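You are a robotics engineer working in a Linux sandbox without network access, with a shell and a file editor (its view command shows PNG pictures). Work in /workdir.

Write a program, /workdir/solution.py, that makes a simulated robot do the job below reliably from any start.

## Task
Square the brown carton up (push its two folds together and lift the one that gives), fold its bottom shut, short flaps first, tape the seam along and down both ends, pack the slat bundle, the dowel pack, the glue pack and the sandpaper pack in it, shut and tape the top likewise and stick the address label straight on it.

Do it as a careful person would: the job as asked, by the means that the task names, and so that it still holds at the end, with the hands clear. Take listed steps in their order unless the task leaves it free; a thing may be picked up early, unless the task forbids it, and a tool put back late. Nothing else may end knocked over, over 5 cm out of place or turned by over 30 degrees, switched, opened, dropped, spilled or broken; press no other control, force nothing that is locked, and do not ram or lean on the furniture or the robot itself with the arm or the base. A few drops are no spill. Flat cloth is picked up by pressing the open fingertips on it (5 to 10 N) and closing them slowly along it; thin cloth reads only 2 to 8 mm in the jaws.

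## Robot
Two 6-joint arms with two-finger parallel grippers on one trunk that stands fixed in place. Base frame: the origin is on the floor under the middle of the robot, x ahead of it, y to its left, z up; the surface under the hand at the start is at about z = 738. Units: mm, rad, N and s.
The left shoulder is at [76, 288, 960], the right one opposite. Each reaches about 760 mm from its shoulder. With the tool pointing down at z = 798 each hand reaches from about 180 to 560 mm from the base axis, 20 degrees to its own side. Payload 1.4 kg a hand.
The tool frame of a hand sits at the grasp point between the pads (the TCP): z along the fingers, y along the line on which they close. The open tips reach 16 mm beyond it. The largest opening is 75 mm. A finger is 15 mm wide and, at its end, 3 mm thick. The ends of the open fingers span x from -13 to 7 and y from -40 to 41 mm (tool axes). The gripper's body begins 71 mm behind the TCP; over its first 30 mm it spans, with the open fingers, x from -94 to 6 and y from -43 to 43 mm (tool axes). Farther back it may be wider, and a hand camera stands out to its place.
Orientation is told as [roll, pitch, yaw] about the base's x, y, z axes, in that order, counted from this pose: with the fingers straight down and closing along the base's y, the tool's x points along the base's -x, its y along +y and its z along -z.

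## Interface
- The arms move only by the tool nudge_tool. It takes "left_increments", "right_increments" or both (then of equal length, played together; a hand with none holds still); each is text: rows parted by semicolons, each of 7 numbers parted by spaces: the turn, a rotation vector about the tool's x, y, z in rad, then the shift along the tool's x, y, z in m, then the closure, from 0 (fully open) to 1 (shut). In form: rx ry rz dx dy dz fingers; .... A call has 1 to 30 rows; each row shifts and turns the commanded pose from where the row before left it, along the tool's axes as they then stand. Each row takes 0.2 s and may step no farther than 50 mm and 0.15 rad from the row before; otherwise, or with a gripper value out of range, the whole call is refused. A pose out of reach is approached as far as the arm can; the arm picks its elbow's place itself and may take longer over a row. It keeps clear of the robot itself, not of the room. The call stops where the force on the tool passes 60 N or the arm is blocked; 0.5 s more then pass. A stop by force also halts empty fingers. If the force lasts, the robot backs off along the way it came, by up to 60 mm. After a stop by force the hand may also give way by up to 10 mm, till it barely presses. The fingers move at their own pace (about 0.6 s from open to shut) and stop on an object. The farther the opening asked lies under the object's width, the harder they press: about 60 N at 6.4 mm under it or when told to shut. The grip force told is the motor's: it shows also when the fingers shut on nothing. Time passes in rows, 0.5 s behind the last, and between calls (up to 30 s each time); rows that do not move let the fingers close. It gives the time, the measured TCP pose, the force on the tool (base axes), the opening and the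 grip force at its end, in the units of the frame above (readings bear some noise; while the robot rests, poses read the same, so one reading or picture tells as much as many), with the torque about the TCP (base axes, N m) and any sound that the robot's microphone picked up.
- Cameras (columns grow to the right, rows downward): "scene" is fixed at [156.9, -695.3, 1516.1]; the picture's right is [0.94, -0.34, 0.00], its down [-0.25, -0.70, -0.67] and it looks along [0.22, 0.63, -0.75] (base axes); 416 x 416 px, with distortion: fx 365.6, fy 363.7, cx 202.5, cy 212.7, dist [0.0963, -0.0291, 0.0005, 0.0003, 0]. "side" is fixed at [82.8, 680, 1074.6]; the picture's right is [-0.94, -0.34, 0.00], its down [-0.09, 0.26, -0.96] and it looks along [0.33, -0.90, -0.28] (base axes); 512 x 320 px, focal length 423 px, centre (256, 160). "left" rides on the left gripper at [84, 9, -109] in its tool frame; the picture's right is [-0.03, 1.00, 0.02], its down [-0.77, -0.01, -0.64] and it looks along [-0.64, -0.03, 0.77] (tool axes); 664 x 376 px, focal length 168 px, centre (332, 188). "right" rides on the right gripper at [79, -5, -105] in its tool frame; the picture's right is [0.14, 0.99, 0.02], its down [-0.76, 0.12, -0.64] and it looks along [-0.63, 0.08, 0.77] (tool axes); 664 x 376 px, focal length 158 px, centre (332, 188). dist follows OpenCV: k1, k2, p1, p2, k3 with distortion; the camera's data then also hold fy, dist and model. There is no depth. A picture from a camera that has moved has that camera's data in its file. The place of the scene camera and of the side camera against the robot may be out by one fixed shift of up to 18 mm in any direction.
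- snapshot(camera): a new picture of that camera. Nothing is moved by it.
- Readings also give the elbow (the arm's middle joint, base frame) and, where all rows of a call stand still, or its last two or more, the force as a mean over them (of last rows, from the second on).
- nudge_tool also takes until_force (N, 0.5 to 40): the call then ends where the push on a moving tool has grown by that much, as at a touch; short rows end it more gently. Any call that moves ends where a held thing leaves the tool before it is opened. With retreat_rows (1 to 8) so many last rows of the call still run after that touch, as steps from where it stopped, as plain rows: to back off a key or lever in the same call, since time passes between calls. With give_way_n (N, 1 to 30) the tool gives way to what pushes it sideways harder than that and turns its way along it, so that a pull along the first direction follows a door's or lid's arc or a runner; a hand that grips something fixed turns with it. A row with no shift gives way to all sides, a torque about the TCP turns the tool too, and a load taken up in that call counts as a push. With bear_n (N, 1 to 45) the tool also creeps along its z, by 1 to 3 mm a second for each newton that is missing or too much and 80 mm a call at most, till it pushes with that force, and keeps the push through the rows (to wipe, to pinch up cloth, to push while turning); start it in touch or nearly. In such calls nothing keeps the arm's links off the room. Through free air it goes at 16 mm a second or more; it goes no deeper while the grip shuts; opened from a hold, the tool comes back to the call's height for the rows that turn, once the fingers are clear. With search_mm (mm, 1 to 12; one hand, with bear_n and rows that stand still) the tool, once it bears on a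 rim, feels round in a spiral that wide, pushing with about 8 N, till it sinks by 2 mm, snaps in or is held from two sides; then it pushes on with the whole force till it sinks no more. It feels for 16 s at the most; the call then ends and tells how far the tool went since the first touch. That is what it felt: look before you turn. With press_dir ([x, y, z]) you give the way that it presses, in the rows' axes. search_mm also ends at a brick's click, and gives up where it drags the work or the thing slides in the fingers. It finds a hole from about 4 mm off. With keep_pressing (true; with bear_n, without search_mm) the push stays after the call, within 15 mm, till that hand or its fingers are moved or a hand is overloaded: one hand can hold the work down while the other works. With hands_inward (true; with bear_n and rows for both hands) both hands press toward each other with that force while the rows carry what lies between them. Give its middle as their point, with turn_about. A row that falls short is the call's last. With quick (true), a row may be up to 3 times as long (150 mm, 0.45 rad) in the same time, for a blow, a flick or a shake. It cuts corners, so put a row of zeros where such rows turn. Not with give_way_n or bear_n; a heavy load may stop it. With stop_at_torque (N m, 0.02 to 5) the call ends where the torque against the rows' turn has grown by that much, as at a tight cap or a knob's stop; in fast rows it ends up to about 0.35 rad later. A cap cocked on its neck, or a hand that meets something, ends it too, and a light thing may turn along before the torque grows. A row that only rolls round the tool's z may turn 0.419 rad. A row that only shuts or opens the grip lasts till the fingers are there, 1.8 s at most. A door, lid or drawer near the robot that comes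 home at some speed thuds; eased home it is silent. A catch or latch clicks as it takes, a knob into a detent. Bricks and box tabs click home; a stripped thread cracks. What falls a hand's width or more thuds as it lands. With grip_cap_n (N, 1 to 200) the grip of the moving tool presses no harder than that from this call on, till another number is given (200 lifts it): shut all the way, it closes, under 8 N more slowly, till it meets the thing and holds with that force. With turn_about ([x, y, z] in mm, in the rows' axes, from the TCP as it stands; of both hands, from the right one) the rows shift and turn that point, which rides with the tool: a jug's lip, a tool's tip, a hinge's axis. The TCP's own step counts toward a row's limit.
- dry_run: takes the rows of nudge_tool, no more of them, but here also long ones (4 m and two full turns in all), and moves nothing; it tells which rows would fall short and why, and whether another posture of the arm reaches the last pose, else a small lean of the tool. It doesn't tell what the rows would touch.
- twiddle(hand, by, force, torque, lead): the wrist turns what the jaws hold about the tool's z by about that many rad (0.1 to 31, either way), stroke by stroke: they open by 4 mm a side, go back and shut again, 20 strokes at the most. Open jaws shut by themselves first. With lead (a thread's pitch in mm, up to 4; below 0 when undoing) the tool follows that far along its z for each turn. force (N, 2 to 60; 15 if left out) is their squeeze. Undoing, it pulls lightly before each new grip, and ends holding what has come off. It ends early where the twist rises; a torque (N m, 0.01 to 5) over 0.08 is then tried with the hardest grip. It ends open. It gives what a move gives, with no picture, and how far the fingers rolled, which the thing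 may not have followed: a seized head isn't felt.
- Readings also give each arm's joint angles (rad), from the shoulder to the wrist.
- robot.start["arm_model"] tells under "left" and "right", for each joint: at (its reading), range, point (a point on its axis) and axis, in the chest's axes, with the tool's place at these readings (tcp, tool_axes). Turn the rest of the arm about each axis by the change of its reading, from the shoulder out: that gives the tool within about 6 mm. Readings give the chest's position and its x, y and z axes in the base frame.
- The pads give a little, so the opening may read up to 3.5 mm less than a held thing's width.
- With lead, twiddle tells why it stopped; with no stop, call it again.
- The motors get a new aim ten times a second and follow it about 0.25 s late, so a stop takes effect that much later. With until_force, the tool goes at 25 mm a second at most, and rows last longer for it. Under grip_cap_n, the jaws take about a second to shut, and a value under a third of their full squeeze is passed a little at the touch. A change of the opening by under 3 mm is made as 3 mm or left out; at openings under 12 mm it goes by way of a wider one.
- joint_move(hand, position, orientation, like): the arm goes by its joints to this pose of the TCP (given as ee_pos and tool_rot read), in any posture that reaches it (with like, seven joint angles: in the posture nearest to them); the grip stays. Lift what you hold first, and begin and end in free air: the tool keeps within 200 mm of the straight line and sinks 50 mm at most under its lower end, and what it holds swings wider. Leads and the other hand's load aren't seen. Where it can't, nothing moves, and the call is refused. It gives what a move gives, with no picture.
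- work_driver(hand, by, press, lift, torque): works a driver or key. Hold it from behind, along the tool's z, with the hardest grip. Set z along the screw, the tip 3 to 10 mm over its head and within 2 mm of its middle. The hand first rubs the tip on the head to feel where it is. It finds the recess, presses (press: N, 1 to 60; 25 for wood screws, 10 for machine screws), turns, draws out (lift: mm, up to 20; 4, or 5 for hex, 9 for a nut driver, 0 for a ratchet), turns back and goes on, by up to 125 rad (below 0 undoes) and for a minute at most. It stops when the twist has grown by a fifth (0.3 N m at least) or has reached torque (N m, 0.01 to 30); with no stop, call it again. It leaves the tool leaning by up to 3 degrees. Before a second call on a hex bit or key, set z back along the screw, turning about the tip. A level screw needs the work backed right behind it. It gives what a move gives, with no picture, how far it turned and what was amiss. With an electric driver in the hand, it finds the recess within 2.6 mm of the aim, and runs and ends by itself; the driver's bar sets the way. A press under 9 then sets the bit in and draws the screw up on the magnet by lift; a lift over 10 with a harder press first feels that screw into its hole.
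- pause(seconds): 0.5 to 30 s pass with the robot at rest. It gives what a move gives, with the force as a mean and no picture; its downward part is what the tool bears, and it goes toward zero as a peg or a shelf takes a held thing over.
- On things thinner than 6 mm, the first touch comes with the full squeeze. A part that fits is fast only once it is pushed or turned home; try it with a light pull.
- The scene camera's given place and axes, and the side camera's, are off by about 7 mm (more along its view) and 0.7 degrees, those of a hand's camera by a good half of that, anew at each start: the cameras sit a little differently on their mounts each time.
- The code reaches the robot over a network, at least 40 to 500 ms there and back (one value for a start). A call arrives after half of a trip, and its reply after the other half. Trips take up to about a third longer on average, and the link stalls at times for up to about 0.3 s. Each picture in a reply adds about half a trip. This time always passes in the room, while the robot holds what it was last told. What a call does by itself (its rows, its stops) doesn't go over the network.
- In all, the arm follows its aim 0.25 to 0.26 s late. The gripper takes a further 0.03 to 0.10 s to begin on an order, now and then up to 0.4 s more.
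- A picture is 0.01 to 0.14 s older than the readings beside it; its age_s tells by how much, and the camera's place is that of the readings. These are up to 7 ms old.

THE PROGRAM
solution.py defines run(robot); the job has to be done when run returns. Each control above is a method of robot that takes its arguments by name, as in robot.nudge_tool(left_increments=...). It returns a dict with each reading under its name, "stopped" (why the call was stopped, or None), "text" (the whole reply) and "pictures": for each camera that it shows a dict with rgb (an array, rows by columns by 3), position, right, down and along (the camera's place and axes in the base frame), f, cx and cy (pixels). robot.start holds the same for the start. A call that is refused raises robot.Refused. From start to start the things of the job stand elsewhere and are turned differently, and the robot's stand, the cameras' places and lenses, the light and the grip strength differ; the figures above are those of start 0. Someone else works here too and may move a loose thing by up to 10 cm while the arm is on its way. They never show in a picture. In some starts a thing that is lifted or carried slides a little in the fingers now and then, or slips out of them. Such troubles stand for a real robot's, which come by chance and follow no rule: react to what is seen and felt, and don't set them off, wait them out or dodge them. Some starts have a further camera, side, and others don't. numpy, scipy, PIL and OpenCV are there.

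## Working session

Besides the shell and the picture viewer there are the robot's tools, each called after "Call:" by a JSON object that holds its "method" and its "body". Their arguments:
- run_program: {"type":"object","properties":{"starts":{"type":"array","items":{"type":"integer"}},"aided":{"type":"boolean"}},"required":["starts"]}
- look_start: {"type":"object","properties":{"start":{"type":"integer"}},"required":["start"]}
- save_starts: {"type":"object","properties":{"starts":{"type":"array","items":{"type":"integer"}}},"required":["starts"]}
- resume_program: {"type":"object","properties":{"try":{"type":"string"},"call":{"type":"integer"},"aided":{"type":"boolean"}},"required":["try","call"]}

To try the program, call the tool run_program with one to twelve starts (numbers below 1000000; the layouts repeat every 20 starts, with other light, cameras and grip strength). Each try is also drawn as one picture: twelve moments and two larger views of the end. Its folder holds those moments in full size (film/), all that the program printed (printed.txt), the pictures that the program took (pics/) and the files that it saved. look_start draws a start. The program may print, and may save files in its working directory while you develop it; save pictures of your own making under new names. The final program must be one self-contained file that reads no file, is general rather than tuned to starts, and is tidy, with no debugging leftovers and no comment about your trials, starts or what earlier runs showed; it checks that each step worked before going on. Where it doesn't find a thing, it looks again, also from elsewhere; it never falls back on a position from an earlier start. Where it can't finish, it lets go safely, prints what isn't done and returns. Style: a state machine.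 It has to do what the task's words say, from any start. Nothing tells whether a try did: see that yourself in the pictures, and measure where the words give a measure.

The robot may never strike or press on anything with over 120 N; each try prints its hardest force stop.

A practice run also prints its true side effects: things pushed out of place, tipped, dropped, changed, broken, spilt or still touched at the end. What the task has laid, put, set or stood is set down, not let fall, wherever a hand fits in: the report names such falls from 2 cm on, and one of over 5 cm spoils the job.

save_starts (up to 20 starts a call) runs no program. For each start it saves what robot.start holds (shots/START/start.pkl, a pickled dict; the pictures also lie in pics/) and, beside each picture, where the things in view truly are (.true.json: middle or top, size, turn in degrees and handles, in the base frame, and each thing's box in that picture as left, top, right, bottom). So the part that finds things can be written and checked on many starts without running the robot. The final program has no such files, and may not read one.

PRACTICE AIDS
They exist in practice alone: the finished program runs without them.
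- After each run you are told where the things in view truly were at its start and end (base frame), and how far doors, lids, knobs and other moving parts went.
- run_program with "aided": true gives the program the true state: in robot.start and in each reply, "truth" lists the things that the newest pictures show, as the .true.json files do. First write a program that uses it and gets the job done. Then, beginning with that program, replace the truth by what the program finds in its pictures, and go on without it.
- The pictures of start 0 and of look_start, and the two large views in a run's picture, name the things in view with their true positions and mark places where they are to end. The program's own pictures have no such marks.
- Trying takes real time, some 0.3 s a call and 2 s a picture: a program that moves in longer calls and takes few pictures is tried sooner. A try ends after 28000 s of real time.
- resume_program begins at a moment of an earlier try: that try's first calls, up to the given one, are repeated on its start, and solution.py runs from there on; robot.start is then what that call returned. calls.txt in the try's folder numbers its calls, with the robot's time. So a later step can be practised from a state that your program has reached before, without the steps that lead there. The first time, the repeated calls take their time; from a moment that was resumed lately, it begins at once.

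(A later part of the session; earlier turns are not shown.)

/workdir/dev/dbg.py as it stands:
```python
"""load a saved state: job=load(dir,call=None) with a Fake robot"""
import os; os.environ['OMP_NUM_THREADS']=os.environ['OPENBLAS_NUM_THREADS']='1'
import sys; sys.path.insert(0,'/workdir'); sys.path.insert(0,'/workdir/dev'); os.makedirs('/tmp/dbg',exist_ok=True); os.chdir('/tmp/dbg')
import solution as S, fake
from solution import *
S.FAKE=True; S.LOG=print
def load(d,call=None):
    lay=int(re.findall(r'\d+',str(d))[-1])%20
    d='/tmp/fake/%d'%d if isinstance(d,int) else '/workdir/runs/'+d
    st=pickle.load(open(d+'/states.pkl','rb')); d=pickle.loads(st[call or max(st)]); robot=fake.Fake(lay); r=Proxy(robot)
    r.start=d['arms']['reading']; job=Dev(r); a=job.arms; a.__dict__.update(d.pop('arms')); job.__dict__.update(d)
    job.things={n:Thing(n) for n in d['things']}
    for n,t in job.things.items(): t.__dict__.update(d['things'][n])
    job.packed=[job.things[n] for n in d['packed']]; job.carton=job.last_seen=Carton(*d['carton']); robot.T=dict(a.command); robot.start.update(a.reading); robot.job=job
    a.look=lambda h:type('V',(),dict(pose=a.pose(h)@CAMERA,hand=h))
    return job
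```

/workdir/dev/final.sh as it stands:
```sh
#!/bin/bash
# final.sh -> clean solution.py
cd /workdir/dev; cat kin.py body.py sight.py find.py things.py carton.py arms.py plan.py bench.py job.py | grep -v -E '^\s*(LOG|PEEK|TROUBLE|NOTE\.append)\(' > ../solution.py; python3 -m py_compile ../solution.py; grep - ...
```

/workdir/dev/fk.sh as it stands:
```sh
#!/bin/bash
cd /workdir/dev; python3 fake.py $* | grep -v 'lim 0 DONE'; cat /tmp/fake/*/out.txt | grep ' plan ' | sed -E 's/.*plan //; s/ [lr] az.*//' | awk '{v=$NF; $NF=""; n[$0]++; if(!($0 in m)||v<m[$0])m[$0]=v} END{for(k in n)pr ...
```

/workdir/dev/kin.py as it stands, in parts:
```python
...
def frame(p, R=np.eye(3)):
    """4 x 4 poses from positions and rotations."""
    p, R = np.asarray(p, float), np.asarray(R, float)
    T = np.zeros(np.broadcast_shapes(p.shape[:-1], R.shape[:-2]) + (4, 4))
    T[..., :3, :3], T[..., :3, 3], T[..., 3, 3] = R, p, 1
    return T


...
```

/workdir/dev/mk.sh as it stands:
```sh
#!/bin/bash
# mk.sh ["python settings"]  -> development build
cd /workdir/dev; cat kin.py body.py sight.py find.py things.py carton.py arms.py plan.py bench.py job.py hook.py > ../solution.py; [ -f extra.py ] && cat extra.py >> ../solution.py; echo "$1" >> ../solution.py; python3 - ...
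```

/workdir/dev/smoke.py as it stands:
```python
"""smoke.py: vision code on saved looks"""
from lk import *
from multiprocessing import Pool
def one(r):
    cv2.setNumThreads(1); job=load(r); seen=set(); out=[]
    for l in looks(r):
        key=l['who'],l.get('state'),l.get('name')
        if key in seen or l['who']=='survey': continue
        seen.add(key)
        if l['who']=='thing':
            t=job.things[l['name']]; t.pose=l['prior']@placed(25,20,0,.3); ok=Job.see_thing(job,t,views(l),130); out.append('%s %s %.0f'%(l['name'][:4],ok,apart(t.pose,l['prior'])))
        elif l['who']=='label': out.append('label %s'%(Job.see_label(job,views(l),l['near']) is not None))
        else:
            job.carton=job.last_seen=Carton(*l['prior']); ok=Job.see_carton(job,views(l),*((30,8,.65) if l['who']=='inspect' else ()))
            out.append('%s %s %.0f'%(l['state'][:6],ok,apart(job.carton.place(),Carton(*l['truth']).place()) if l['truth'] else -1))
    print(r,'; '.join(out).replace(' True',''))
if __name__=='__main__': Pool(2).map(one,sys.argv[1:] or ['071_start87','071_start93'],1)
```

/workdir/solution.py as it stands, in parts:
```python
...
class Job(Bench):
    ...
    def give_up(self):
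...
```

```bash
cd /workdir/dev
for r in 092_start195 093_start198; do grep -v " roll \|peek\|inspect\|glance" /workdir/runs/$r/out.txt | head -24 | cut -c1-150; done; echo; grep -h "TROUBLE" /workdir/runs/091_start{188,190,192,193}/out.txt | cut -c1-130
```

```text
== ready_gun call 1024 t 0 cpu 2
   1030 see tape  2 True (553 -373 y126) d390 err [-4 -3 -1] fit 0.68/0.88
   1030 plan turn the tape gun over 39 r az-50 tilt23 cam[-5 7 -4]
   1034 see tape  1 True (557 -370 y126) d5 err [-0 0 -1] fit 0.76/0.88
== ready_gun call 1048 t 2066 cpu 10
   1054 see tape  2 True (453 -283 y-146) d47 err [-3 -1 -0] fit 0.92/0.88
   1054 plan move the tape gun 183 r az0 tilt0 cam[-8 -6 0]
   1058 see tape  1 True (455 -281 y-146) d4 err [-1 1 0] fit 0.92/0.88
== ready_gun call 1066 t 2099 cpu 14
   1072 see tape  2 True (396 -300 y-146) d4 err [-4 -1 -0] fit 0.92/0.88
== tape call 1072 t 2106 cpu 14
   1072 plan tape the seam 18 l az-65 tilt36 cam[-3 7 -6] r az25 tilt80 cam[-2 -1 -10]
   1076 see tape  1 True (398 -299 y-146) d2 err [-2 0 -0] fit 0.90/0.88
   >> 1089 heard: rip
   >> 1090 heard: snap, rip
   >> 1091 heard: rip
   >> 1097 heard: rip
   >> 1098 heard: rip
   >> 1099 heard: rip
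   >> 1102 heard: snap
== check_tape call 1106 t 2167 cpu 16
   tape [63 64 63 64 62 61 45 41] unseen 0 [249 -128 176] 
== return_gun call 1114 t 2175 cpu 17
   1119 see tape  2 True (398 -299 y-145) d2 err [-4 -1 1] fit 0.90/0.88
== ready_gun call 794 t 0 cpu 1
   800 see tape  2 True (491 -374 y93) d3 err [-3 2 -0] fit 0.80/0.88
   800 plan move the tape gun 187 r az0 tilt0 cam[-0 10 0]
   804 see tape  1 True (491 -378 y93) d3 err [-3 -2 -0] fit 0.81/0.88
== ready_gun call 812 t 1664 cpu 4
   818 see tape  2 True (441 -378 y93) d2 err [-5 -0 -0] fit 0.86/0.88
== tape call 818 t 1673 cpu 4
   818 plan tape the seam 18 l az-62 tilt36 cam[-4 7 -6] r az28 tilt80 cam[-2 -1 -10]
   822 see tape  1 True (442 -379 y93) d1 err [-4 -1 -0] fit 0.76/0.88
   >> 835 heard: rip
   >> 836 heard: snap, rip
   >> 837 heard: rip
   >> 842 heard: rip
   >> 843 heard: rip
   >> 844 heard: rip
   >> 845 heard: rip
   >> 848 heard: snap
== check_tape call 853 t 1737 cpu 5
   tape [76 76 74 70 67 64 45 41] unseen 0 [250 -136 210] 
== turn_round call 861 t 1747 cpu 7
   861 plan push it along 29 l az-72 tilt20 cam[-8 -5 1] r az72 tilt20 cam[-5 9 2]
== turn_round call 876 t 1777 cpu 9
   876 plan push it along 29 l az-72 tilt10 cam[-7 -7 1] r az72 tilt10 cam[-5 9 1]
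== turn_round call 890 t 1809 cpu 12

TROUBLE 250 fold_short the flap hasn't gone down 27 fold_one>push_flap
TROUBLE 273 fold_short the flap hasn't gone down 25 fold_one>push_flap
TROUBLE 52 clear_space the slat bundle has moved 73 <genexpr>>shift_pack>carry_aside>check_on
TROUBLE 597 tip_over the carton has slipped out 33 
TROUBLE 611 stand_up the carton has moved 29 pinch>glance
TROUBLE 943 tape the move ended early: stopped in row 17 (right hand): the held thing left the tool; the commanded pose is now the
TROUBLE 701 fold_short the flap isn't between the fingers 27 fold_one>crease>pinch
TROUBLE 72 clear_space the move ended early: stopped in row 5 (left hand): the held thing left the tool; the commanded pose is now
TROUBLE 519 tip_over the carton has slipped out 32 
TROUBLE 580 pack the move ended early: stopped in row 6 (left hand): the held thing left the tool; the commanded pose is now the m
```

```bash
cd /workdir/dev; head -16 kin.py; ./mk.sh "TROUBLES=30"; python3 smoke.py | tail -1 | cut -c1-100; ./final.sh; grep -n -i -E "open\(|pickle|truth|debug|start [0-9]|run [0-9]|layout" ../solution.py; awk 'length>150' ../solution.py | wc -l
```

```text
import contextlib
import copy
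import itertools
import math
import re
from collections import Counter
from typing import NamedTuple

import numpy as np
import cv2
from scipy.spatial.distance import cdist
from scipy.spatial.transform import Rotation

# ---------------------------------------------------------------- geometry
HANDS = ("left", "right")
OTHER = {"left": "right", "right": "left"}
071_start87 slat 3; sand 4; glue 5; dowe 5; lay_ou 7; lay_ou 5; square 1; square 3; stand_ 2; stand_
2507 ../solution.py
8
```

```bash
cd /workdir/dev; python3 - <<'E'
t=open('kin.py').read()
doc='''"""Squares a flat carton up, shuts and tapes its bottom, packs it, shuts and tapes its top, and labels it.

The program is a state machine (class Job). Its states, in the order of the job:

    survey, choose_places, clear_space, lay_out     find the things and make room
    square, stand_up                                open the carton and stand it with its bottom up
    fold_short, fold_long                           fold the flaps of the end in work
    ready_gun, tape, check_tape, turn_round         tape the seam and down the wall, from each end
    tip_over, stand_up, pack                        turn the carton over and pack it; its top is then folded and taped likewise
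    return_gun                                      put the tape gun back
    take_label, lay_label, pin_label,
    press_label, check_label, withdraw              stick the label on and take the hands clear

A step that hasn't worked leads to recover, and after too many setbacks to give_up. Units are mm, rad, N and s, in the base frame.
"""
'''
open('kin.py','w').write(doc+t.replace("import numpy as np\nimport cv2\n","import cv2\nimport numpy as np\n"))
E
./mk.sh "TROUBLES=30"; timeout 300 ./fk.sh 0 9 | cut -c1-100; ./final.sh; cp ../solution.py clean_094.py
```

```text
crease a flap 160/14; push it along 228/13; fold the flaps 180/10; pin the label 20/26; pack the sla
2522 ../solution.py
```

Call:
{"method": "run_program", "body": {"starts": [200,201,202,203,205,206,207,209,211,214,216,218]}}

```text
start 200: the program ran to its end; ended at 2063 s after 985 calls; force stops 0; side effects: none; picture: runs/094_start200/film.png
truly, at the start (base frame, mm): brown carton middle [326.0, -129.0, 740.0], turned -94.0 degrees; slat bundle middle [342.0, 55.0, 750.0], turned -11.0 degrees; brown carton inside top [281.0, -125.0, 827.0], turned -94.0 degrees; dowel pack middle [316.0, 240.0, 754.0], turned -93.0 degrees; glue pack middle [571.0, -87.0, 755.0], turned 47.0 degrees; sandpaper pack middle [569.0, 123.0, 750.0], turned 93.0 degrees; address label middle [509.0, -488.0, 814.0], turned -94.0 degrees; brown carton back wall middle [313.0, -298.0, 750.0], turned to 178.0 degrees (shut 90.0, open 0.0); brown carton left bottom flap middle [239.0, -87.0, 747.0], turned to 0.0 degrees (shut 90.0, open 0.0); brown carton left wall middle [328.0, -94.0, 747.0], turned to 2.0 degrees (shut 90.0, open 0.0); brown carton back top flap middle [407.0, -305.0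, 750.0], turned to 0.0 degrees (shut 90.0, open 0.0); brown carton back bottom flap middle [219.0, -291.0, 750.0], turned to 0.0 degrees (shut 90.0, open 0.0); brown carton front bottom flap middle [232.0, -122.0, 740.0], turned to 0.0 degrees (shut 90.0, open 0.0); brown carton front top flap middle [419.0, -136.0, 740.0], turned to 0.0 degrees (shut 90.0, open 0.0); brown carton left top flap middle [418.0, -100.0, 747.0], turned to 0.0 degrees (shut 90.0, open 0.0); label feeder middle [535.0, -490.0, 776.0], turned -94.0 degrees
truly, at the end (base frame, mm): brown carton middle [426.0, 2.0, 791.0], turned -77.0 degrees; slat bundle middle [372.0, -14.0, 758.0], turned 100.0 degrees; brown carton inside top [342.0, -18.0, 746.0], turned -77.0 degrees; dowel pack middle [301.0, -6.0, 784.0], turned 99.0 degrees; glue pack middle [369.0, -13.0, 786.0], turned 100.0 degrees; sandpaper pack middle [300.0, -6.0, 757.0], turned -81.0 degrees; address label middle [312.0, -29.0, 844.0], turned 13.0 degrees; red tape gun middle [293.0, -568.0, 767.0], turned -34.0 degrees; label feeder middle [535.0, -490.0, 776.0], turned -94.0 degrees; brown carton right wall middle [370.0, -137.0, 791.0], turned to 89.9 degrees (shut 90.0, open 0.0); brown carton right top flap middle [360.0, -95.0, 838.0], turned to 89.8 degrees (shut 90.0, open 0.0); brown carton left wall middle [314.0, 100.0, 791.0], turned to 89.9 degrees (shut 90.0, open 0.0); brown carton left top flap middle [324.0, 58.0, 838.0], turned to 89.8 degrees (shut 90.0, open 0.0)
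truly, parts that move: brown carton back wall turns from 90 (shut) to 0 (open) degrees: 178 at the start, 45 to 178 on the way, 90.1 at the end; brown carton left bottom flap turns from 90 (shut) to 0 (open) degrees: 0 at the start, 0 to 160 on the way, 89.7 at the end; brown carton left wall turns from 90 (shut) to 0 (open) degrees: 2 at the start, 2 to 135 on the way, 89.9 at the end; brown carton back top flap turns from 90 (shut) to 0 (open) degrees: 0 at the start, -19.2 to 90.3 on the way, 89.8 at the end; brown carton back bottom flap turns from 90 (shut) to 0 (open) degrees: 0 at the start, -23.2 to 90.3 on the way, 90 at the end; brown carton front bottom flap turns from 90 (shut) to 0 (open) degrees: 0 at the start, -2.4 to 90.5 on the way, 90 at the end; brown carton front top flap turns from 90 (shut) to 0 (open) degrees: 0 at the start, -1.2 to 90.3 on the way, 90.1 at the end; brown carton left top flap turns from 90 (shut) to 0 (open) degrees: 0 at the start, -1.5 to 112.8 on the way, 89.8 at the end
pack: the glue pack clings to a finger

start 201: the program ran to its end; ended at 2197 s after 1192 calls; force stops 0; side effects: address is still touched; picture: runs/094_start201/film.png
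truly, at the start (base frame, mm): brown carton middle [365.0, 106.0, 750.0], turned -54.0 degrees; slat bundle middle [406.0, 437.0, 760.0], turned -125.0 degrees; brown carton inside top [329.0, 80.0, 836.0], turned -54.0 degrees; dowel pack middle [254.0, 376.0, 764.0], turned 35.0 degrees; glue pack middle [581.0, 242.0, 765.0], turned -59.0 degrees; sandpaper pack middle [598.0, 100.0, 760.0], turned 136.0 degrees; address label middle [758.0, -226.0, 823.0], turned -83.0 degrees; brown carton front bottom flap middle [289.0, 51.0, 750.0], turned to 0.0 degrees (shut 90.0, open 0.0); brown carton left wall middle [344.0, 135.0, 757.0], turned to 2.0 degrees (shut 90.0, open 0.0); brown carton left top flap middle [417.0, 188.0, 757.0], turned to 0.0 degrees (shut 90.0, open 0.0); brown carton left bottom flap middle [272.0, 81.0, 757.0], turned to 0.0 degrees (shut 90.0, open 0.0); brown carton back bottom flap middle [390.0, -86.0, 760.0], turned to 0.0 degrees (shut 90.0, open 0.0); brown carton front top flap middle [441.0, 162.0, 750.0], turned to 0.0 degrees (shut 90.0, open 0.0); brown carton back wall middle [465.0, -31.0, 760.0], turned to 178.0 degrees (shut 90.0, open 0.0); brown carton back top flap middle [541.0, 25.0, 760.0], turned to 0.0 degrees (shut 90.0, open 0.0)
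truly, at the end (base frame, mm): brown carton middle [488.0, -229.0, 904.0], turned -59.0 degrees; slat bundle middle [436.0, -247.0, 857.0], turned -62.0 degrees; brown carton inside top [413.0, -249.0, 844.0], turned -59.0 degrees; dowel pack middle [353.0, -281.0, 870.0], turned 122.0 degrees; glue pack middle [389.0, -263.0, 884.0], turned 122.0 degrees; sandpaper pack middle [370.0, -252.0, 853.0], turned -59.0 degrees; address label middle [349.0, -285.0, 967.0], turned 27.0 degrees; brown carton back top flap middle [372.0, -307.0, 921.0], turned to 89.2 degrees (shut 90.0, open 0.0); brown carton left top flap middle [372.0, -224.0, 955.0], turned to 89.7 degrees (shut 90.0, open 0.0); brown carton front top flap middle [449.0, -269.0, 940.0], turned to 89.7 degrees (shut 90.0, open 0.0); brown carton back wall middle [336.0, -305.0, 865.0], turned to 90.1 degrees (shut 90.0, open 0.0); brown carton right top flap middle [449.0, -349.0, 900.0], turned to 89.7 degrees (shut 90.0, open 0.0); brown carton left wall middle [353.0, -170.0, 927.0], turned to 89.9 degrees (shut 90.0, open 0.0); brown carton back bottom flap middle [375.0, -265.0, 828.0], turned to 89.6 degrees (shut 90.0, open 0.0); brown carton left bottom flap middle [375.0, -185.0, 869.0], turned to 89.7 degrees (shut 90.0, open 0.0); brown carton front bottom flap middle [451.0, -227.0, 848.0], turned to 89.6 degrees (shut 90.0, open 0.0)
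truly, parts that move: brown carton front bottom flap turns from 90 (shut) to 0 (open) degrees: 0 at the start, -1.5 to 90.4 on the way, 89.6 at the end; brown carton left wall turns from 90 (shut) to 0 (open) degrees: 2 at the start, 2 to 135 on the way, 89.9 at the end; brown carton left top flap turns from 90 (shut) to 0 (open) degrees: 0 at the start, 0 to 107.7 on the way, 89.7 at the end; brown carton left bottom flap turns from 90 (shut) to 0 (open) degrees: 0 at the start, 0 to 159.3 on the way, 89.7 at the end; brown carton back bottom flap turns from 90 (shut) to 0 (open) degrees: 0 at the start, -23.1 to 90.3 on the way, 89.6 at the end; brown carton front top flap turns from 90 (shut) to 0 (open) degrees: 0 at the start, -3 to 90.3 on the way, 89.7 at the end; brown carton back wall turns from 90 (shut) to 0 (open) degrees: 178 at the start, 45 to 178 on the way, 90.1 at the end; brown carton back top flap turns from 90 (shut) to 0 (open) degrees: 0 at the start, -21.5 to 90.3 on the way, 89.2 at the end
fold short: the flap hasn't gone down
fold long: the flap hasn't gone down
pin label: there is no room to pin the label
pin label: there is no room to pin the label
pin label: there is no room to pin the label
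pin label: there is no room to pin the label
pin label: there is no room to pin the label
recover: the right arm met something on its way
recover: the right arm met something on its way
recover: the right arm met something on its way
recover: the right arm met something on its way
recover: the carton isn't found
recover: the carton isn't found
Not done: sticking the label on

start 202: the program ran to its end; ended at 1865 s after 967 calls; force stops 0; side effects: none; picture: runs/094_start202/film.png
truly, at the start (base frame, mm): brown carton middle [310.0, -5.0, 750.0], turned -101.0 degrees; slat bundle middle [300.0, 189.0, 760.0], turned 173.0 degrees; brown carton inside top [267.0, 4.0, 837.0], turned -101.0 degrees; dowel pack middle [563.0, 44.0, 764.0], turned 70.0 degrees; glue pack middle [467.0, 284.0, 765.0], turned -17.0 degrees; sandpaper pack middle [375.0, 353.0, 760.0], turned -146.0 degrees; address label middle [450.0, -384.0, 824.0], turned -101.0 degrees; brown carton left wall middle [317.0, 29.0, 757.0], turned to 2.0 degrees (shut 90.0, open 0.0); brown carton front bottom flap middle [218.0, 13.0, 750.0], turned to 0.0 degrees (shut 90.0, open 0.0); brown carton back wall middle [278.0, -172.0, 760.0], turned to 178.0 degrees (shut 90.0, open 0.0); brown carton left bottom flap middle [229.0, 47.0, 757.0], turned to 0.0 degrees (shut 90.0, open 0.0); brown carton back bottom flap middle [185.0, -154.0, 760.0], turned to 0.0 degrees (shut 90.0, open 0.0); brown carton front top flap middle [402.0, -23.0, 750.0], turned to 0.0 degrees (shut 90.0, open 0.0); brown carton left top flap middle [405.0, 12.0, 757.0], turned to 0.0 degrees (shut 90.0, open 0.0); brown carton back top flap middle [370.0, -190.0, 760.0], turned to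 0.0 degrees (shut 90.0, open 0.0); red tape gun middle [244.0, -445.0, 777.0], turned 3.0 degrees
truly, at the end (base frame, mm): brown carton middle [470.0, 30.0, 801.0], turned -65.0 degrees; slat bundle middle [416.0, 8.0, 767.0], turned -71.0 degrees; brown carton inside top [391.0, -7.0, 756.0], turned -65.0 degrees; dowel pack middle [348.0, -9.0, 794.0], turned -67.0 degrees; glue pack middle [407.0, 25.0, 796.0], turned -70.0 degrees; sandpaper pack middle [348.0, -2.0, 767.0], turned -67.0 degrees; address label middle [430.0, 12.0, 853.0], turned 27.0 degrees; red tape gun middle [250.0, -450.0, 777.0], turned 8.0 degrees; label feeder middle [475.0, -389.0, 786.0], turned -101.0 degrees; brown carton right wall middle [443.0, -117.0, 801.0], turned to 89.9 degrees (shut 90.0, open 0.0); brown carton right top flap middle [425.0, -78.0, 848.0], turned to 89.9 degrees (shut 90.0, open 0.0); brown carton left wall middle [339.0, 103.0, 801.0], turned to 89.9 degrees (shut 90.0, open 0.0); brown carton left top flap middle [357.0, 64.0, 848.0], turned to 89.9 degrees (shut 90.0, open 0.0); brown carton back top flap middle [351.0, -26.0, 851.0], turned to 90.1 degrees (shut 90.0, open 0.0)
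truly, parts that move: brown carton left wall turns from 90 (shut) to 0 (open) degrees: 2 at the start, 2 to 135 on the way, 89.9 at the end; brown carton front bottom flap turns from 90 (shut) to 0 (open) degrees: 0 at the start, -1.9 to 90.4 on the way, 90 at the end; brown carton back wall turns from 90 (shut) to 0 (open) degrees: 178 at the start, 45 to 178 on the way, 90.1 at the end; brown carton left bottom flap turns from 90 (shut) to 0 (open) degrees: 0 at the start, -0.3 to 159.5 on the way, 89.7 at the end; brown carton back bottom flap turns from 90 (shut) to 0 (open) degrees: 0 at the start, -22.4 to 90.4 on the way, 90 at the end; brown carton front top flap turns from 90 (shut) to 0 (open) degrees: 0 at the start, -1.3 to 90.3 on the way, 90.1 at the end; brown carton left top flap turns from 90 (shut) to 0 (open) degrees: 0 at the start, 0 to 112.7 on the way, 89.9 at the end; brown carton back top flap turns from 90 (shut) to 0 (open) degrees: 0 at the start, -19.4 to 90.3 on the way, 90.1 at the end
pack: the slat bundle has moved

start 203: the program ran to its end; ended at 1963 s after 898 calls; force stops 0; side effects: none; picture: runs/094_start203/film.png
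truly, at the start (base frame, mm): brown carton middle [406.0, 112.0, 752.0], turned -59.0 degrees; slat bundle middle [263.0, 341.0, 761.0], turned 94.0 degrees; brown carton inside top [368.0, 88.0, 838.0], turned -59.0 degrees; dowel pack middle [347.0, 347.0, 765.0], turned 50.0 degrees; glue pack middle [472.0, 388.0, 766.0], turned 159.0 degrees; sandpaper pack middle [640.0, 223.0, 761.0], turned -51.0 degrees; address label middle [659.0, -269.0, 825.0], turned -102.0 degrees; brown carton front bottom flap middle [326.0, 63.0, 752.0], turned to 0.0 degrees (shut 90.0, open 0.0); brown carton left bottom flap middle [311.0, 95.0, 758.0], turned to 0.0 degrees (shut 90.0, open 0.0); brown carton back bottom flap middle [415.0, -82.0, 761.0], turned to 0.0 degrees (shut 90.0, open 0.0); brown carton left wall middle [388.0, 142.0, 758.0], turned to 2.0 degrees (shut 90.0, open 0.0); brown carton left top flap middle [465.0, 188.0, 758.0], turned to 0.0 degrees (shut 90.0, open 0.0); brown carton back wall middle [495.0, -33.0, 761.0], turned to 178.0 degrees (shut 90.0, open 0.0); brown carton front top flap middle [487.0, 160.0, 752.0], turned to 0.0 degrees (shut 90.0, open 0.0); brown carton back top flap middle [575.0, 15.0, 761.0], turned to 0.0 degrees (shut 90.0, open 0.0); red tape gun middle [421.0, -314.0, 779.0], turned -31.0 degrees
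truly, at the end (base frame, mm): brown carton middle [459.0, 31.0, 802.0], turned -68.0 degrees; slat bundle middle [412.0, 15.0, 769.0], turned 110.0 degrees; brown carton inside top [379.0, -2.0, 758.0], turned -68.0 degrees; dowel pack middle [341.0, 5.0, 795.0], turned 110.0 degrees; glue pack middle [399.0, 33.0, 797.0], turned 111.0 degrees; sandpaper pack middle [342.0, 7.0, 768.0], turned 110.0 degrees; address label middle [346.0, -21.0, 855.0], turned 23.0 degrees; red tape gun middle [424.0, -315.0, 779.0], turned -38.0 degrees; brown carton left wall middle [333.0, 111.0, 802.0], turned to 89.8 degrees (shut 90.0, open 0.0); brown carton right wall middle [425.0, -115.0, 802.0], turned to 89.8 degrees (shut 90.0, open 0.0); brown carton right top flap middle [409.0, -75.0, 849.0], turned to 89.8 degrees (shut 90.0, open 0.0); brown carton left top flap middle [349.0, 71.0, 849.0], turned to 89.8 degrees (shut 90.0, open 0.0)
truly, parts that move: brown carton front bottom flap turns from 90 (shut) to 0 (open) degrees: 0 at the start, -2.4 to 90.4 on the way, 90 at the end; brown carton left bottom flap turns from 90 (shut) to 0 (open) degrees: 0 at the start, -0.7 to 155.2 on the way, 89.7 at the end; brown carton back bottom flap turns from 90 (shut) to 0 (open) degrees: 0 at the start, -19.6 to 90.4 on the way, 90 at the end; brown carton left wall turns from 90 (shut) to 0 (open) degrees: 2 at the start, 2 to 135 on the way, 89.8 at the end; brown carton left top flap turns from 90 (shut) to 0 (open) degrees: 0 at the start, -0.3 to 111.7 on the way, 89.8 at the end; brown carton back wall turns from 90 (shut) to 0 (open) degrees: 178 at the start, 45 to 178 on the way, 90.2 at the end; brown carton front top flap turns from 90 (shut) to 0 (open) degrees: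 0 at the start, -1.3 to 90.3 on the way, 90.1 at the end; brown carton back top flap turns from 90 (shut) to 0 (open) degrees: 0 at the start, -19.8 to 90.3 on the way, 89.8 at the end

start 205: the program ran to its end; ended at 2055 s after 1033 calls; force stops 0; side effects: none; picture: runs/094_start205/film.png
truly, at the start (base frame, mm): brown carton middle [253.0, 16.0, 743.0], turned -90.0 degrees; slat bundle middle [331.0, 263.0, 752.0], turned -170.0 degrees; brown carton inside top [208.0, 16.0, 829.0], turned -90.0 degrees; dowel pack middle [310.0, 343.0, 756.0], turned -34.0 degrees; glue pack middle [477.0, 31.0, 757.0], turned 16.0 degrees; sandpaper pack middle [522.0, 357.0, 752.0], turned -97.0 degrees; address label middle [512.0, -216.0, 816.0], turned -84.0 degrees; brown carton back top flap middle [347.0, -153.0, 752.0], turned to 0.0 degrees (shut 90.0, open 0.0); brown carton back wall middle [253.0, -154.0, 752.0], turned to 178.0 degrees (shut 90.0, open 0.0); brown carton front top flap middle [346.0, 16.0, 743.0], turned to 0.0 degrees (shut 90.0, open 0.0); brown carton left top flap middle [342.0, 52.0, 749.0], turned to 0.0 degrees (shut 90.0, open 0.0); brown carton left wall middle [252.0, 51.0, 749.0], turned to 2.0 degrees (shut 90.0, open 0.0); brown carton back bottom flap middle [160.0, -154.0, 752.0], turned to 0.0 degrees (shut 90.0, open 0.0); brown carton front bottom flap middle [159.0, 15.0, 743.0], turned to 0.0 degrees (shut 90.0, open 0.0); brown carton left bottom flap middle [162.0, 51.0, 749.0], turned to 0.0 degrees (shut 90.0, open 0.0); label feeder middle [538.0, -213.0, 778.0], turned -84.0 degrees
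truly, at the end (base frame, mm): brown carton middle [440.0, 70.0, 793.0], turned -66.0 degrees; slat bundle middle [383.0, 52.0, 760.0], turned -69.0 degrees; brown carton inside top [361.0, 34.0, 749.0], turned -66.0 degrees; dowel pack middle [304.0, 24.0, 784.0], turned 114.0 degrees; glue pack middle [377.0, 68.0, 787.0], turned 111.0 degrees; sandpaper pack middle [298.0, 28.0, 758.0], turned -66.0 degrees; address label middle [323.0, 22.0, 846.0], turned 25.0 degrees; red tape gun middle [482.0, -411.0, 770.0], turned 50.0 degrees; brown carton left top flap middle [329.0, 106.0, 840.0], turned to 89.8 degrees (shut 90.0, open 0.0); brown carton left wall middle [311.0, 145.0, 793.0], turned to 89.8 degrees (shut 90.0, open 0.0); label feeder middle [538.0, -212.0, 778.0], turned -84.0 degrees; brown carton front top flap middle [401.0, 52.0, 844.0], turned to 90.1 degrees (shut 90.0, open 0.0); brown carton right wall middle [411.0, -77.0, 793.0], turned to 89.8 degrees (shut 90.0, open 0.0); brown carton right top flap middle [393.0, -38.0, 840.0], turned to 89.8 degrees (shut 90.0, open 0.0); brown carton left bottom flap middle [329.0, 106.0, 746.0], turned to 89.7 degrees (shut 90.0, open 0.0)
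truly, parts that move: brown carton back top flap turns from 90 (shut) to 0 (open) degrees: 0 at the start, -19.5 to 90.3 on the way, 90 at the end; brown carton back wall turns from 90 (shut) to 0 (open) degrees: 178 at the start, 45 to 178 on the way, 90.2 at the end; brown carton front top flap turns from 90 (shut) to 0 (open) degrees: 0 at the start, -0.3 to 90.3 on the way, 90.1 at the end; brown carton left top flap turns from 90 (shut) to 0 (open) degrees: 0 at the start, 0 to 112.3 on the way, 89.8 at the end; brown carton left wall turns from 90 (shut) to 0 (open) degrees: 2 at the start, 2 to 135 on the way, 89.8 at the end; brown carton back bottom flap turns from 90 (shut) to 0 (open) degrees: 0 at the start, -26.6 to 90.4 on the way, 90 at the end; brown carton front bottom flap turns from 90 (shut) to 0 (open) degrees: 0 at the start, -2 to 90.3 on the way, 90 at the end; brown carton left bottom flap turns from 90 (shut) to 0 (open) degrees: 0 at the start, 0 to 152.1 on the way, 89.7 at the end
pack: the move ended early: stopped in row 5 (left hand): the held thing left the tool; the commanded pose is now the measured one
recover: the slat bundle has slipped out

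start 206: the program ran to its end; ended at 2160 s after 1005 calls; force stops 0; side effects: none; picture: runs/094_start206/film.png
truly, at the start (base frame, mm): slat bundle middle [357.0, 212.0, 742.0], turned 23.0 degrees; brown carton inside top [339.0, 24.0, 819.0], turned -64.0 degrees; dowel pack middle [404.0, 449.0, 747.0], turned 153.0 degrees; glue pack middle [506.0, 299.0, 748.0], turned -84.0 degrees; sandpaper pack middle [604.0, 135.0, 743.0], turned 83.0 degrees; address label middle [661.0, -267.0, 805.0], turned -80.0 degrees; brown carton front bottom flap middle [295.0, 3.0, 732.0], turned to 0.0 degrees (shut 90.0, open 0.0); brown carton left bottom flap middle [283.0, 36.0, 739.0], turned to 0.0 degrees (shut 90.0, open 0.0); brown carton left wall middle [364.0, 75.0, 739.0], turned to 2.0 degrees (shut 90.0, open 0.0); brown carton back bottom flap middle [368.0, -150.0, 742.0], turned to 0.0 degrees (shut 90.0, open 0.0); brown carton back wall middle [453.0, -110.0, 742.0], turned to 178.0 degrees (shut 90.0, open 0.0); brown carton left top flap middle [445.0, 114.0, 739.0], turned to 0.0 degrees (shut 90.0, open 0.0); brown carton front top flap middle [464.0, 84.0, 732.0], turned to 0.0 degrees (shut 90.0, open 0.0); brown carton back top flap middle [537.0, -69.0, 742.0], turned to 0.0 degrees (shut 90.0, open 0.0); red tape gun middle [412.0, -320.0, 759.0], turned 8.0 degrees
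truly, at the end (base frame, mm): brown carton middle [474.0, 36.0, 783.0], turned -67.0 degrees; slat bundle middle [425.0, 15.0, 749.0], turned 111.0 degrees; brown carton inside top [395.0, 1.0, 738.0], turned -67.0 degrees; dowel pack middle [357.0, 7.0, 778.0], turned -69.0 degrees; glue pack middle [419.0, 35.0, 778.0], turned 112.0 degrees; sandpaper pack middle [355.0, 8.0, 749.0], turned 111.0 degrees; address label middle [354.0, -16.0, 835.0], turned 24.0 degrees; red tape gun middle [415.0, -322.0, 759.0], turned 14.0 degrees; brown carton left wall middle [346.0, 113.0, 783.0], turned to 89.9 degrees (shut 90.0, open 0.0); brown carton left top flap middle [363.0, 73.0, 830.0], turned to 89.8 degrees (shut 90.0, open 0.0); brown carton right top flap middle [426.0, -71.0, 830.0], turned to 89.8 degrees (shut 90.0, open 0.0); brown carton right wall middle [443.0, -111.0, 783.0], turned to 89.9 degrees (shut 90.0, open 0.0)
truly, parts that move: brown carton front bottom flap turns from 90 (shut) to 0 (open) degrees: 0 at the start, -1.5 to 90.3 on the way, 90 at the end; brown carton left bottom flap turns from 90 (shut) to 0 (open) degrees: 0 at the start, -0.1 to 154 on the way, 89.7 at the end; brown carton left wall turns from 90 (shut) to 0 (open) degrees: 2 at the start, 2 to 135 on the way, 89.9 at the end; brown carton back bottom flap turns from 90 (shut) to 0 (open) degrees: 0 at the start, -20.8 to 90.4 on the way, 90 at the end; brown carton back wall turns from 90 (shut) to 0 (open) degrees: 178 at the start, 45 to 178 on the way, 90.1 at the end; brown carton left top flap turns from 90 (shut) to 0 (open) degrees: 0 at the start, 0 to 109.6 on the way, 89.8 at the end; brown carton front top flap turns from 90 (shut) to 0 (open) degrees: 0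 at the start, -3.2 to 90.3 on the way, 90.1 at the end; brown carton back top flap turns from 90 (shut) to 0 (open) degrees: 0 at the start, -19 to 90.3 on the way, 90.1 at the end
tip over: the carton has slipped out
fold long: the flap hasn't gone down
return gun: the tape gun has moved

start 207: the program ran to its end; ended at 1886 s after 964 calls; force stops 0; side effects: none; picture: runs/094_start207/film.png
truly, at the start (base frame, mm): brown carton middle [343.0, -137.0, 735.0], turned -115.0 degrees; slat bundle middle [357.0, 106.0, 745.0], turned 26.0 degrees; brown carton inside top [302.0, -119.0, 822.0], turned -115.0 degrees; dowel pack middle [539.0, 117.0, 749.0], turned 43.0 degrees; glue pack middle [610.0, -22.0, 750.0], turned 19.0 degrees; sandpaper pack middle [443.0, 288.0, 745.0], turned -82.0 degrees; address label middle [522.0, -434.0, 809.0], turned -105.0 degrees; brown carton left bottom flap middle [276.0, -68.0, 742.0], turned to 0.0 degrees (shut 90.0, open 0.0); brown carton left wall middle [357.0, -105.0, 742.0], turned to 2.0 degrees (shut 90.0, open 0.0); brown carton back wall middle [272.0, -292.0, 745.0], turned to 178.0 degrees (shut 90.0, open 0.0); brown carton front bottom flap middle [257.0, -98.0, 735.0], turned to 0.0 degrees (shut 90.0, open 0.0); brown carton back bottom flap middle [187.0, -252.0, 745.0], turned to 0.0 degrees (shut 90.0, open 0.0); brown carton front top flap middle [428.0, -176.0, 735.0], turned to 0.0 degrees (shut 90.0, open 0.0); brown carton back top flap middle [357.0, -331.0, 745.0], turned to 0.0 degrees (shut 90.0, open 0.0); brown carton left top flap middle [439.0, -143.0, 742.0], turned to 0.0 degrees (shut 90.0, open 0.0)
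truly, at the end (base frame, mm): brown carton middle [457.0, 28.0, 786.0], turned -65.0 degrees; slat bundle middle [406.0, 10.0, 752.0], turned 112.0 degrees; brown carton inside top [379.0, -9.0, 741.0], turned -65.0 degrees; dowel pack middle [340.0, -13.0, 779.0], turned 111.0 degrees; glue pack middle [411.0, 1.0, 781.0], turned 111.0 degrees; sandpaper pack middle [334.0, -3.0, 752.0], turned 112.0 degrees; address label middle [343.0, -26.0, 839.0], turned 25.0 degrees; label feeder middle [547.0, -440.0, 771.0], turned -105.0 degrees; red tape gun middle [403.0, -595.0, 762.0], turned -3.0 degrees; brown carton right top flap middle [412.0, -81.0, 833.0], turned to 89.8 degrees (shut 90.0, open 0.0); brown carton right wall middle [431.0, -120.0, 786.0], turned to 89.9 degrees (shut 90.0, open 0.0); brown carton left wall middle [326.0, 100.0, 786.0], turned to 89.9 degrees (shut 90.0, open 0.0); brown carton left top flap middle [345.0, 61.0, 833.0], turned to 89.8 degrees (shut 90.0, open 0.0)
truly, parts that move: brown carton left bottom flap turns from 90 (shut) to 0 (open) degrees: 0 at the start, -0.5 to 152.7 on the way, 89.7 at the end; brown carton left wall turns from 90 (shut) to 0 (open) degrees: 2 at the start, 2 to 135 on the way, 89.9 at the end; brown carton back wall turns from 90 (shut) to 0 (open) degrees: 178 at the start, 45 to 178 on the way, 90.1 at the end; brown carton front bottom flap turns from 90 (shut) to 0 (open) degrees: 0 at the start, -3.3 to 90.3 on the way, 90 at the end; brown carton back bottom flap turns from 90 (shut) to 0 (open) degrees: 0 at the start, -20.1 to 90.4 on the way, 90 at the end; brown carton front top flap turns from 90 (shut) to 0 (open) degrees: 0 at the start, -0.7 to 90.3 on the way, 90.1 at the end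; brown carton back top flap turns from 90 (shut) to 0 (open) degrees: 0 at the start, -20.2 to 90.3 on the way, 89.9 at the end; brown carton left top flap turns from 90 (shut) to 0 (open) degrees: 0 at the start, 0 to 107.7 on the way, 89.8 at the end
return gun: the move ended early: stopped in row 8 (right hand): the held thing left the tool; the commanded pose is now the measured one

start 209: the program ran to its end; ended at 2089 s after 1126 calls; force stops 0; side effects: none; picture: runs/094_start209/film.png
truly, at the start (base frame, mm): brown carton middle [412.0, -93.0, 738.0], turned -84.0 degrees; slat bundle middle [380.0, 155.0, 748.0], turned 173.0 degrees; brown carton inside top [367.0, -98.0, 825.0], turned -84.0 degrees; dowel pack middle [625.0, -21.0, 754.0], turned -53.0 degrees; glue pack middle [542.0, 182.0, 755.0], turned -47.0 degrees; sandpaper pack middle [424.0, 291.0, 750.0], turned -135.0 degrees; address label middle [603.0, -431.0, 812.0], turned -123.0 degrees; brown carton front bottom flap middle [319.0, -104.0, 738.0], turned to 0.0 degrees (shut 90.0, open 0.0); brown carton back bottom flap middle [337.0, -273.0, 748.0], turned to 0.0 degrees (shut 90.0, open 0.0); brown carton left bottom flap middle [319.0, -69.0, 745.0], turned to 0.0 degrees (shut 90.0, open 0.0); brown carton back wall middle [431.0, -262.0, 748.0], turned to 178.0 degrees (shut 90.0, open 0.0); brown carton left wall middle [408.0, -59.0, 745.0], turned to 2.0 degrees (shut 90.0, open 0.0); brown carton front top flap middle [505.0, -83.0, 738.0], turned to 0.0 degrees (shut 90.0, open 0.0); brown carton back top flap middle [524.0, -252.0, 748.0], turned to 0.0 degrees (shut 90.0, open 0.0); brown carton left top flap middle [497.0, -49.0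, 745.0], turned to 0.0 degrees (shut 90.0, open 0.0); red tape gun middle [315.0, -515.0, 766.0], turned 58.0 degrees
truly, at the end (base frame, mm): brown carton middle [483.0, 25.0, 789.0], turned -67.0 degrees; slat bundle middle [436.0, 12.0, 756.0], turned -70.0 degrees; brown carton inside top [403.0, -9.0, 744.0], turned -67.0 degrees; dowel pack middle [374.0, -24.0, 785.0], turned 110.0 degrees; glue pack middle [431.0, 29.0, 786.0], turned 111.0 degrees; sandpaper pack middle [367.0, 6.0, 756.0], turned 110.0 degrees; address label middle [367.0, -22.0, 842.0], turned 21.0 degrees; red tape gun middle [318.0, -505.0, 766.0], turned 55.0 degrees; label feeder middle [625.0, -446.0, 774.0], turned -123.0 degrees; brown carton right top flap middle [433.0, -82.0, 836.0], turned to 89.9 degrees (shut 90.0, open 0.0); brown carton right wall middle [450.0, -121.0, 789.0], turned to 89.9 degrees (shut 90.0, open 0.0); brown carton left wall middle [355.0, 103.0, 789.0], turned to 89.9 degrees (shut 90.0, open 0.0); brown carton left top flap middle [372.0, 63.0, 836.0], turned to 89.9 degrees (shut 90.0, open 0.0)
truly, parts that move: brown carton front bottom flap turns from 90 (shut) to 0 (open) degrees: 0 at the start, 0 to 90.4 on the way, 90 at the end; brown carton back bottom flap turns from 90 (shut) to 0 (open) degrees: 0 at the start, -23.3 to 90.3 on the way, 90 at the end; brown carton left bottom flap turns from 90 (shut) to 0 (open) degrees: 0 at the start, -1.5 to 159.7 on the way, 89.7 at the end; brown carton back wall turns from 90 (shut) to 0 (open) degrees: 178 at the start, 45 to 178 on the way, 90.1 at the end; brown carton left wall turns from 90 (shut) to 0 (open) degrees: 2 at the start, 2 to 135 on the way, 89.9 at the end; brown carton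 front top flap turns from 90 (shut) to 0 (open) degrees: 0 at the start, -2.9 to 90.3 on the way, 90.2 at the end; brown carton back top flap turns from 90 (shut) to 0 (open) degrees: 0 at the start, -19.6 to 90.3 on the way, 90.1 at the end; brown carton left top flap turns from 90 (shut) to 0 (open) degrees: 0 at the start, 0 to 105.7 on the way, 89.9 at the end
clear space: the move ended early: stopped in row 6 (right hand): the held thing left the tool; the commanded pose is now the measured one
tip over: the carton has slipped out
fold long: the flap hasn't gone down
fold long: the flap hasn't gone down
fold long: the flap hasn't gone down
fold long: the flap hasn't gone down
fold long: the flap hasn't gone down
withdraw: the left arm met something on its way
withdraw: the left arm met something on its way
withdraw: the left arm met something on its way
withdraw: the left arm met something on its way
withdraw: the left arm met something on its way
withdraw: the left arm met something on its way
Not done: the last check

start 211: the program ran to its end; ended at 2274 s after 1059 calls; force stops 0; side effects: none; picture: runs/094_start211/film.png
truly, at the start (base frame, mm): brown carton middle [355.0, -125.0, 747.0], turned -74.0 degrees; slat bundle middle [339.0, 62.0, 757.0], turned 10.0 degrees; brown carton inside top [312.0, -137.0, 834.0], turned -74.0 degrees; dowel pack middle [491.0, 251.0, 761.0], turned 164.0 degrees; glue pack middle [354.0, 172.0, 762.0], turned -174.0 degrees; sandpaper pack middle [606.0, 200.0, 757.0], turned 120.0 degrees; address label middle [635.0, -484.0, 821.0], turned -101.0 degrees; brown carton left bottom flap middle [258.0, -116.0, 754.0], turned to 0.0 degrees (shut 90.0, open 0.0); brown carton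 front bottom flap middle [264.0, -150.0, 747.0], turned to 0.0 degrees (shut 90.0, open 0.0); brown carton left wall middle [345.0, -91.0, 754.0], turned to 2.0 degrees (shut 90.0, open 0.0); brown carton back bottom flap middle [311.0, -314.0, 757.0], turned to 0.0 degrees (shut 90.0, open 0.0); brown carton left top flap middle [431.0, -66.0, 754.0], turned to 0.0 degrees (shut 90.0, open 0.0); brown carton back wall middle [401.0, -288.0, 757.0], turned to 178.0 degrees (shut 90.0, open 0.0); brown carton front top flap middle [445.0, -99.0, 747.0], turned to 0.0 degrees (shut 90.0, open 0.0); brown carton right bottom flap middle [324.0, -346.0, 750.0], turned to -0.0 degrees (shut 90.0, open 0.0); brown carton back top flap middle [491.0, -262.0, 757.0], turned to 0.0 degrees (shut 90.0, open 0.0)
truly, at the end (base frame, mm): brown carton middle [461.0, 32.0, 798.0], turned -62.0 degrees; slat bundle middle [410.0, 5.0, 765.0], turned 116.0 degrees; brown carton inside top [384.0, -10.0, 753.0], turned -62.0 degrees; dowel pack middle [345.0, -11.0, 790.0], turned -69.0 degrees; glue pack middle [399.0, 25.0, 793.0], turned -66.0 degrees; sandpaper pack middle [341.0, -3.0, 764.0], turned -70.0 degrees; address label middle [423.0, 19.0, 851.0], turned 29.0 degrees; red tape gun middle [414.0, -556.0, 775.0], turned 61.0 degrees; brown carton right top flap middle [422.0, -79.0, 845.0], turned to 89.9 degrees (shut 90.0, open 0.0); brown carton right wall middle [442.0, -117.0, 798.0], turned to 89.9 degrees (shut 90.0, open 0.0); label feeder middle [660.0, -489.0, 783.0], turned -101.0 degrees; brown carton left wall middle [326.0, 97.0, 798.0], turned to 89.9 degrees (shut 90.0, open 0.0); brown carton left top flap middle [347.0, 59.0, 845.0], turned to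 89.9 degrees (shut 90.0, open 0.0); brown carton back top flap middle [346.0, -31.0, 849.0], turned to 90.1 degrees (shut 90.0, open 0.0)
truly, parts that move: brown carton left bottom flap turns from 90 (shut) to 0 (open) degrees: 0 at the start, 0 to 159.8 on the way, 89.7 at the end; brown carton front bottom flap turns from 90 (shut) to 0 (open) degrees: 0 at the start, -2.4 to 90.5 on the way, 90 at the end; brown carton left wall turns from 90 (shut) to 0 (open) degrees: 2 at the start, 2 to 135 on the way, 89.9 at the end; brown carton back bottom flap turns from 90 (shut) to 0 (open) degrees: 0 at the start, -22.4 to 90.4 on the way, 90 at the end; brown carton left top flap turns from 90 (shut) to 0 (open) degrees: 0 at the start, 0 to 102.3 on the way, 89.9 at the end; brown carton back wall turns from 90 (shut) to 0 (open) degrees: 178 at the start, 45 to 178 on the way, 90.1 at the end; brown carton front top flap turns from 90 (shut) to 0 (open) degrees: 0 at the start, -1.9 to 90.3 on the way, 90.2 at the end; brown carton right bottom flap turns from 90 (shut) to 0 (open) degrees: -0 at the start, -0.8 to 153.7 on the way, 89.7 at the end
clear space: the move ended early: stopped in row 15 (left hand): the held thing left the tool; the commanded pose is now the measured one
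clear space: the dowel pack has moved
tape: the move ended early: stopped in row 3 (right hand): the held thing left the tool; the commanded pose is now the measured one

start 214: the program ran to its end; ended at 2343 s after 1152 calls; force stops 0; side effects: none; picture: runs/094_start214/film.png
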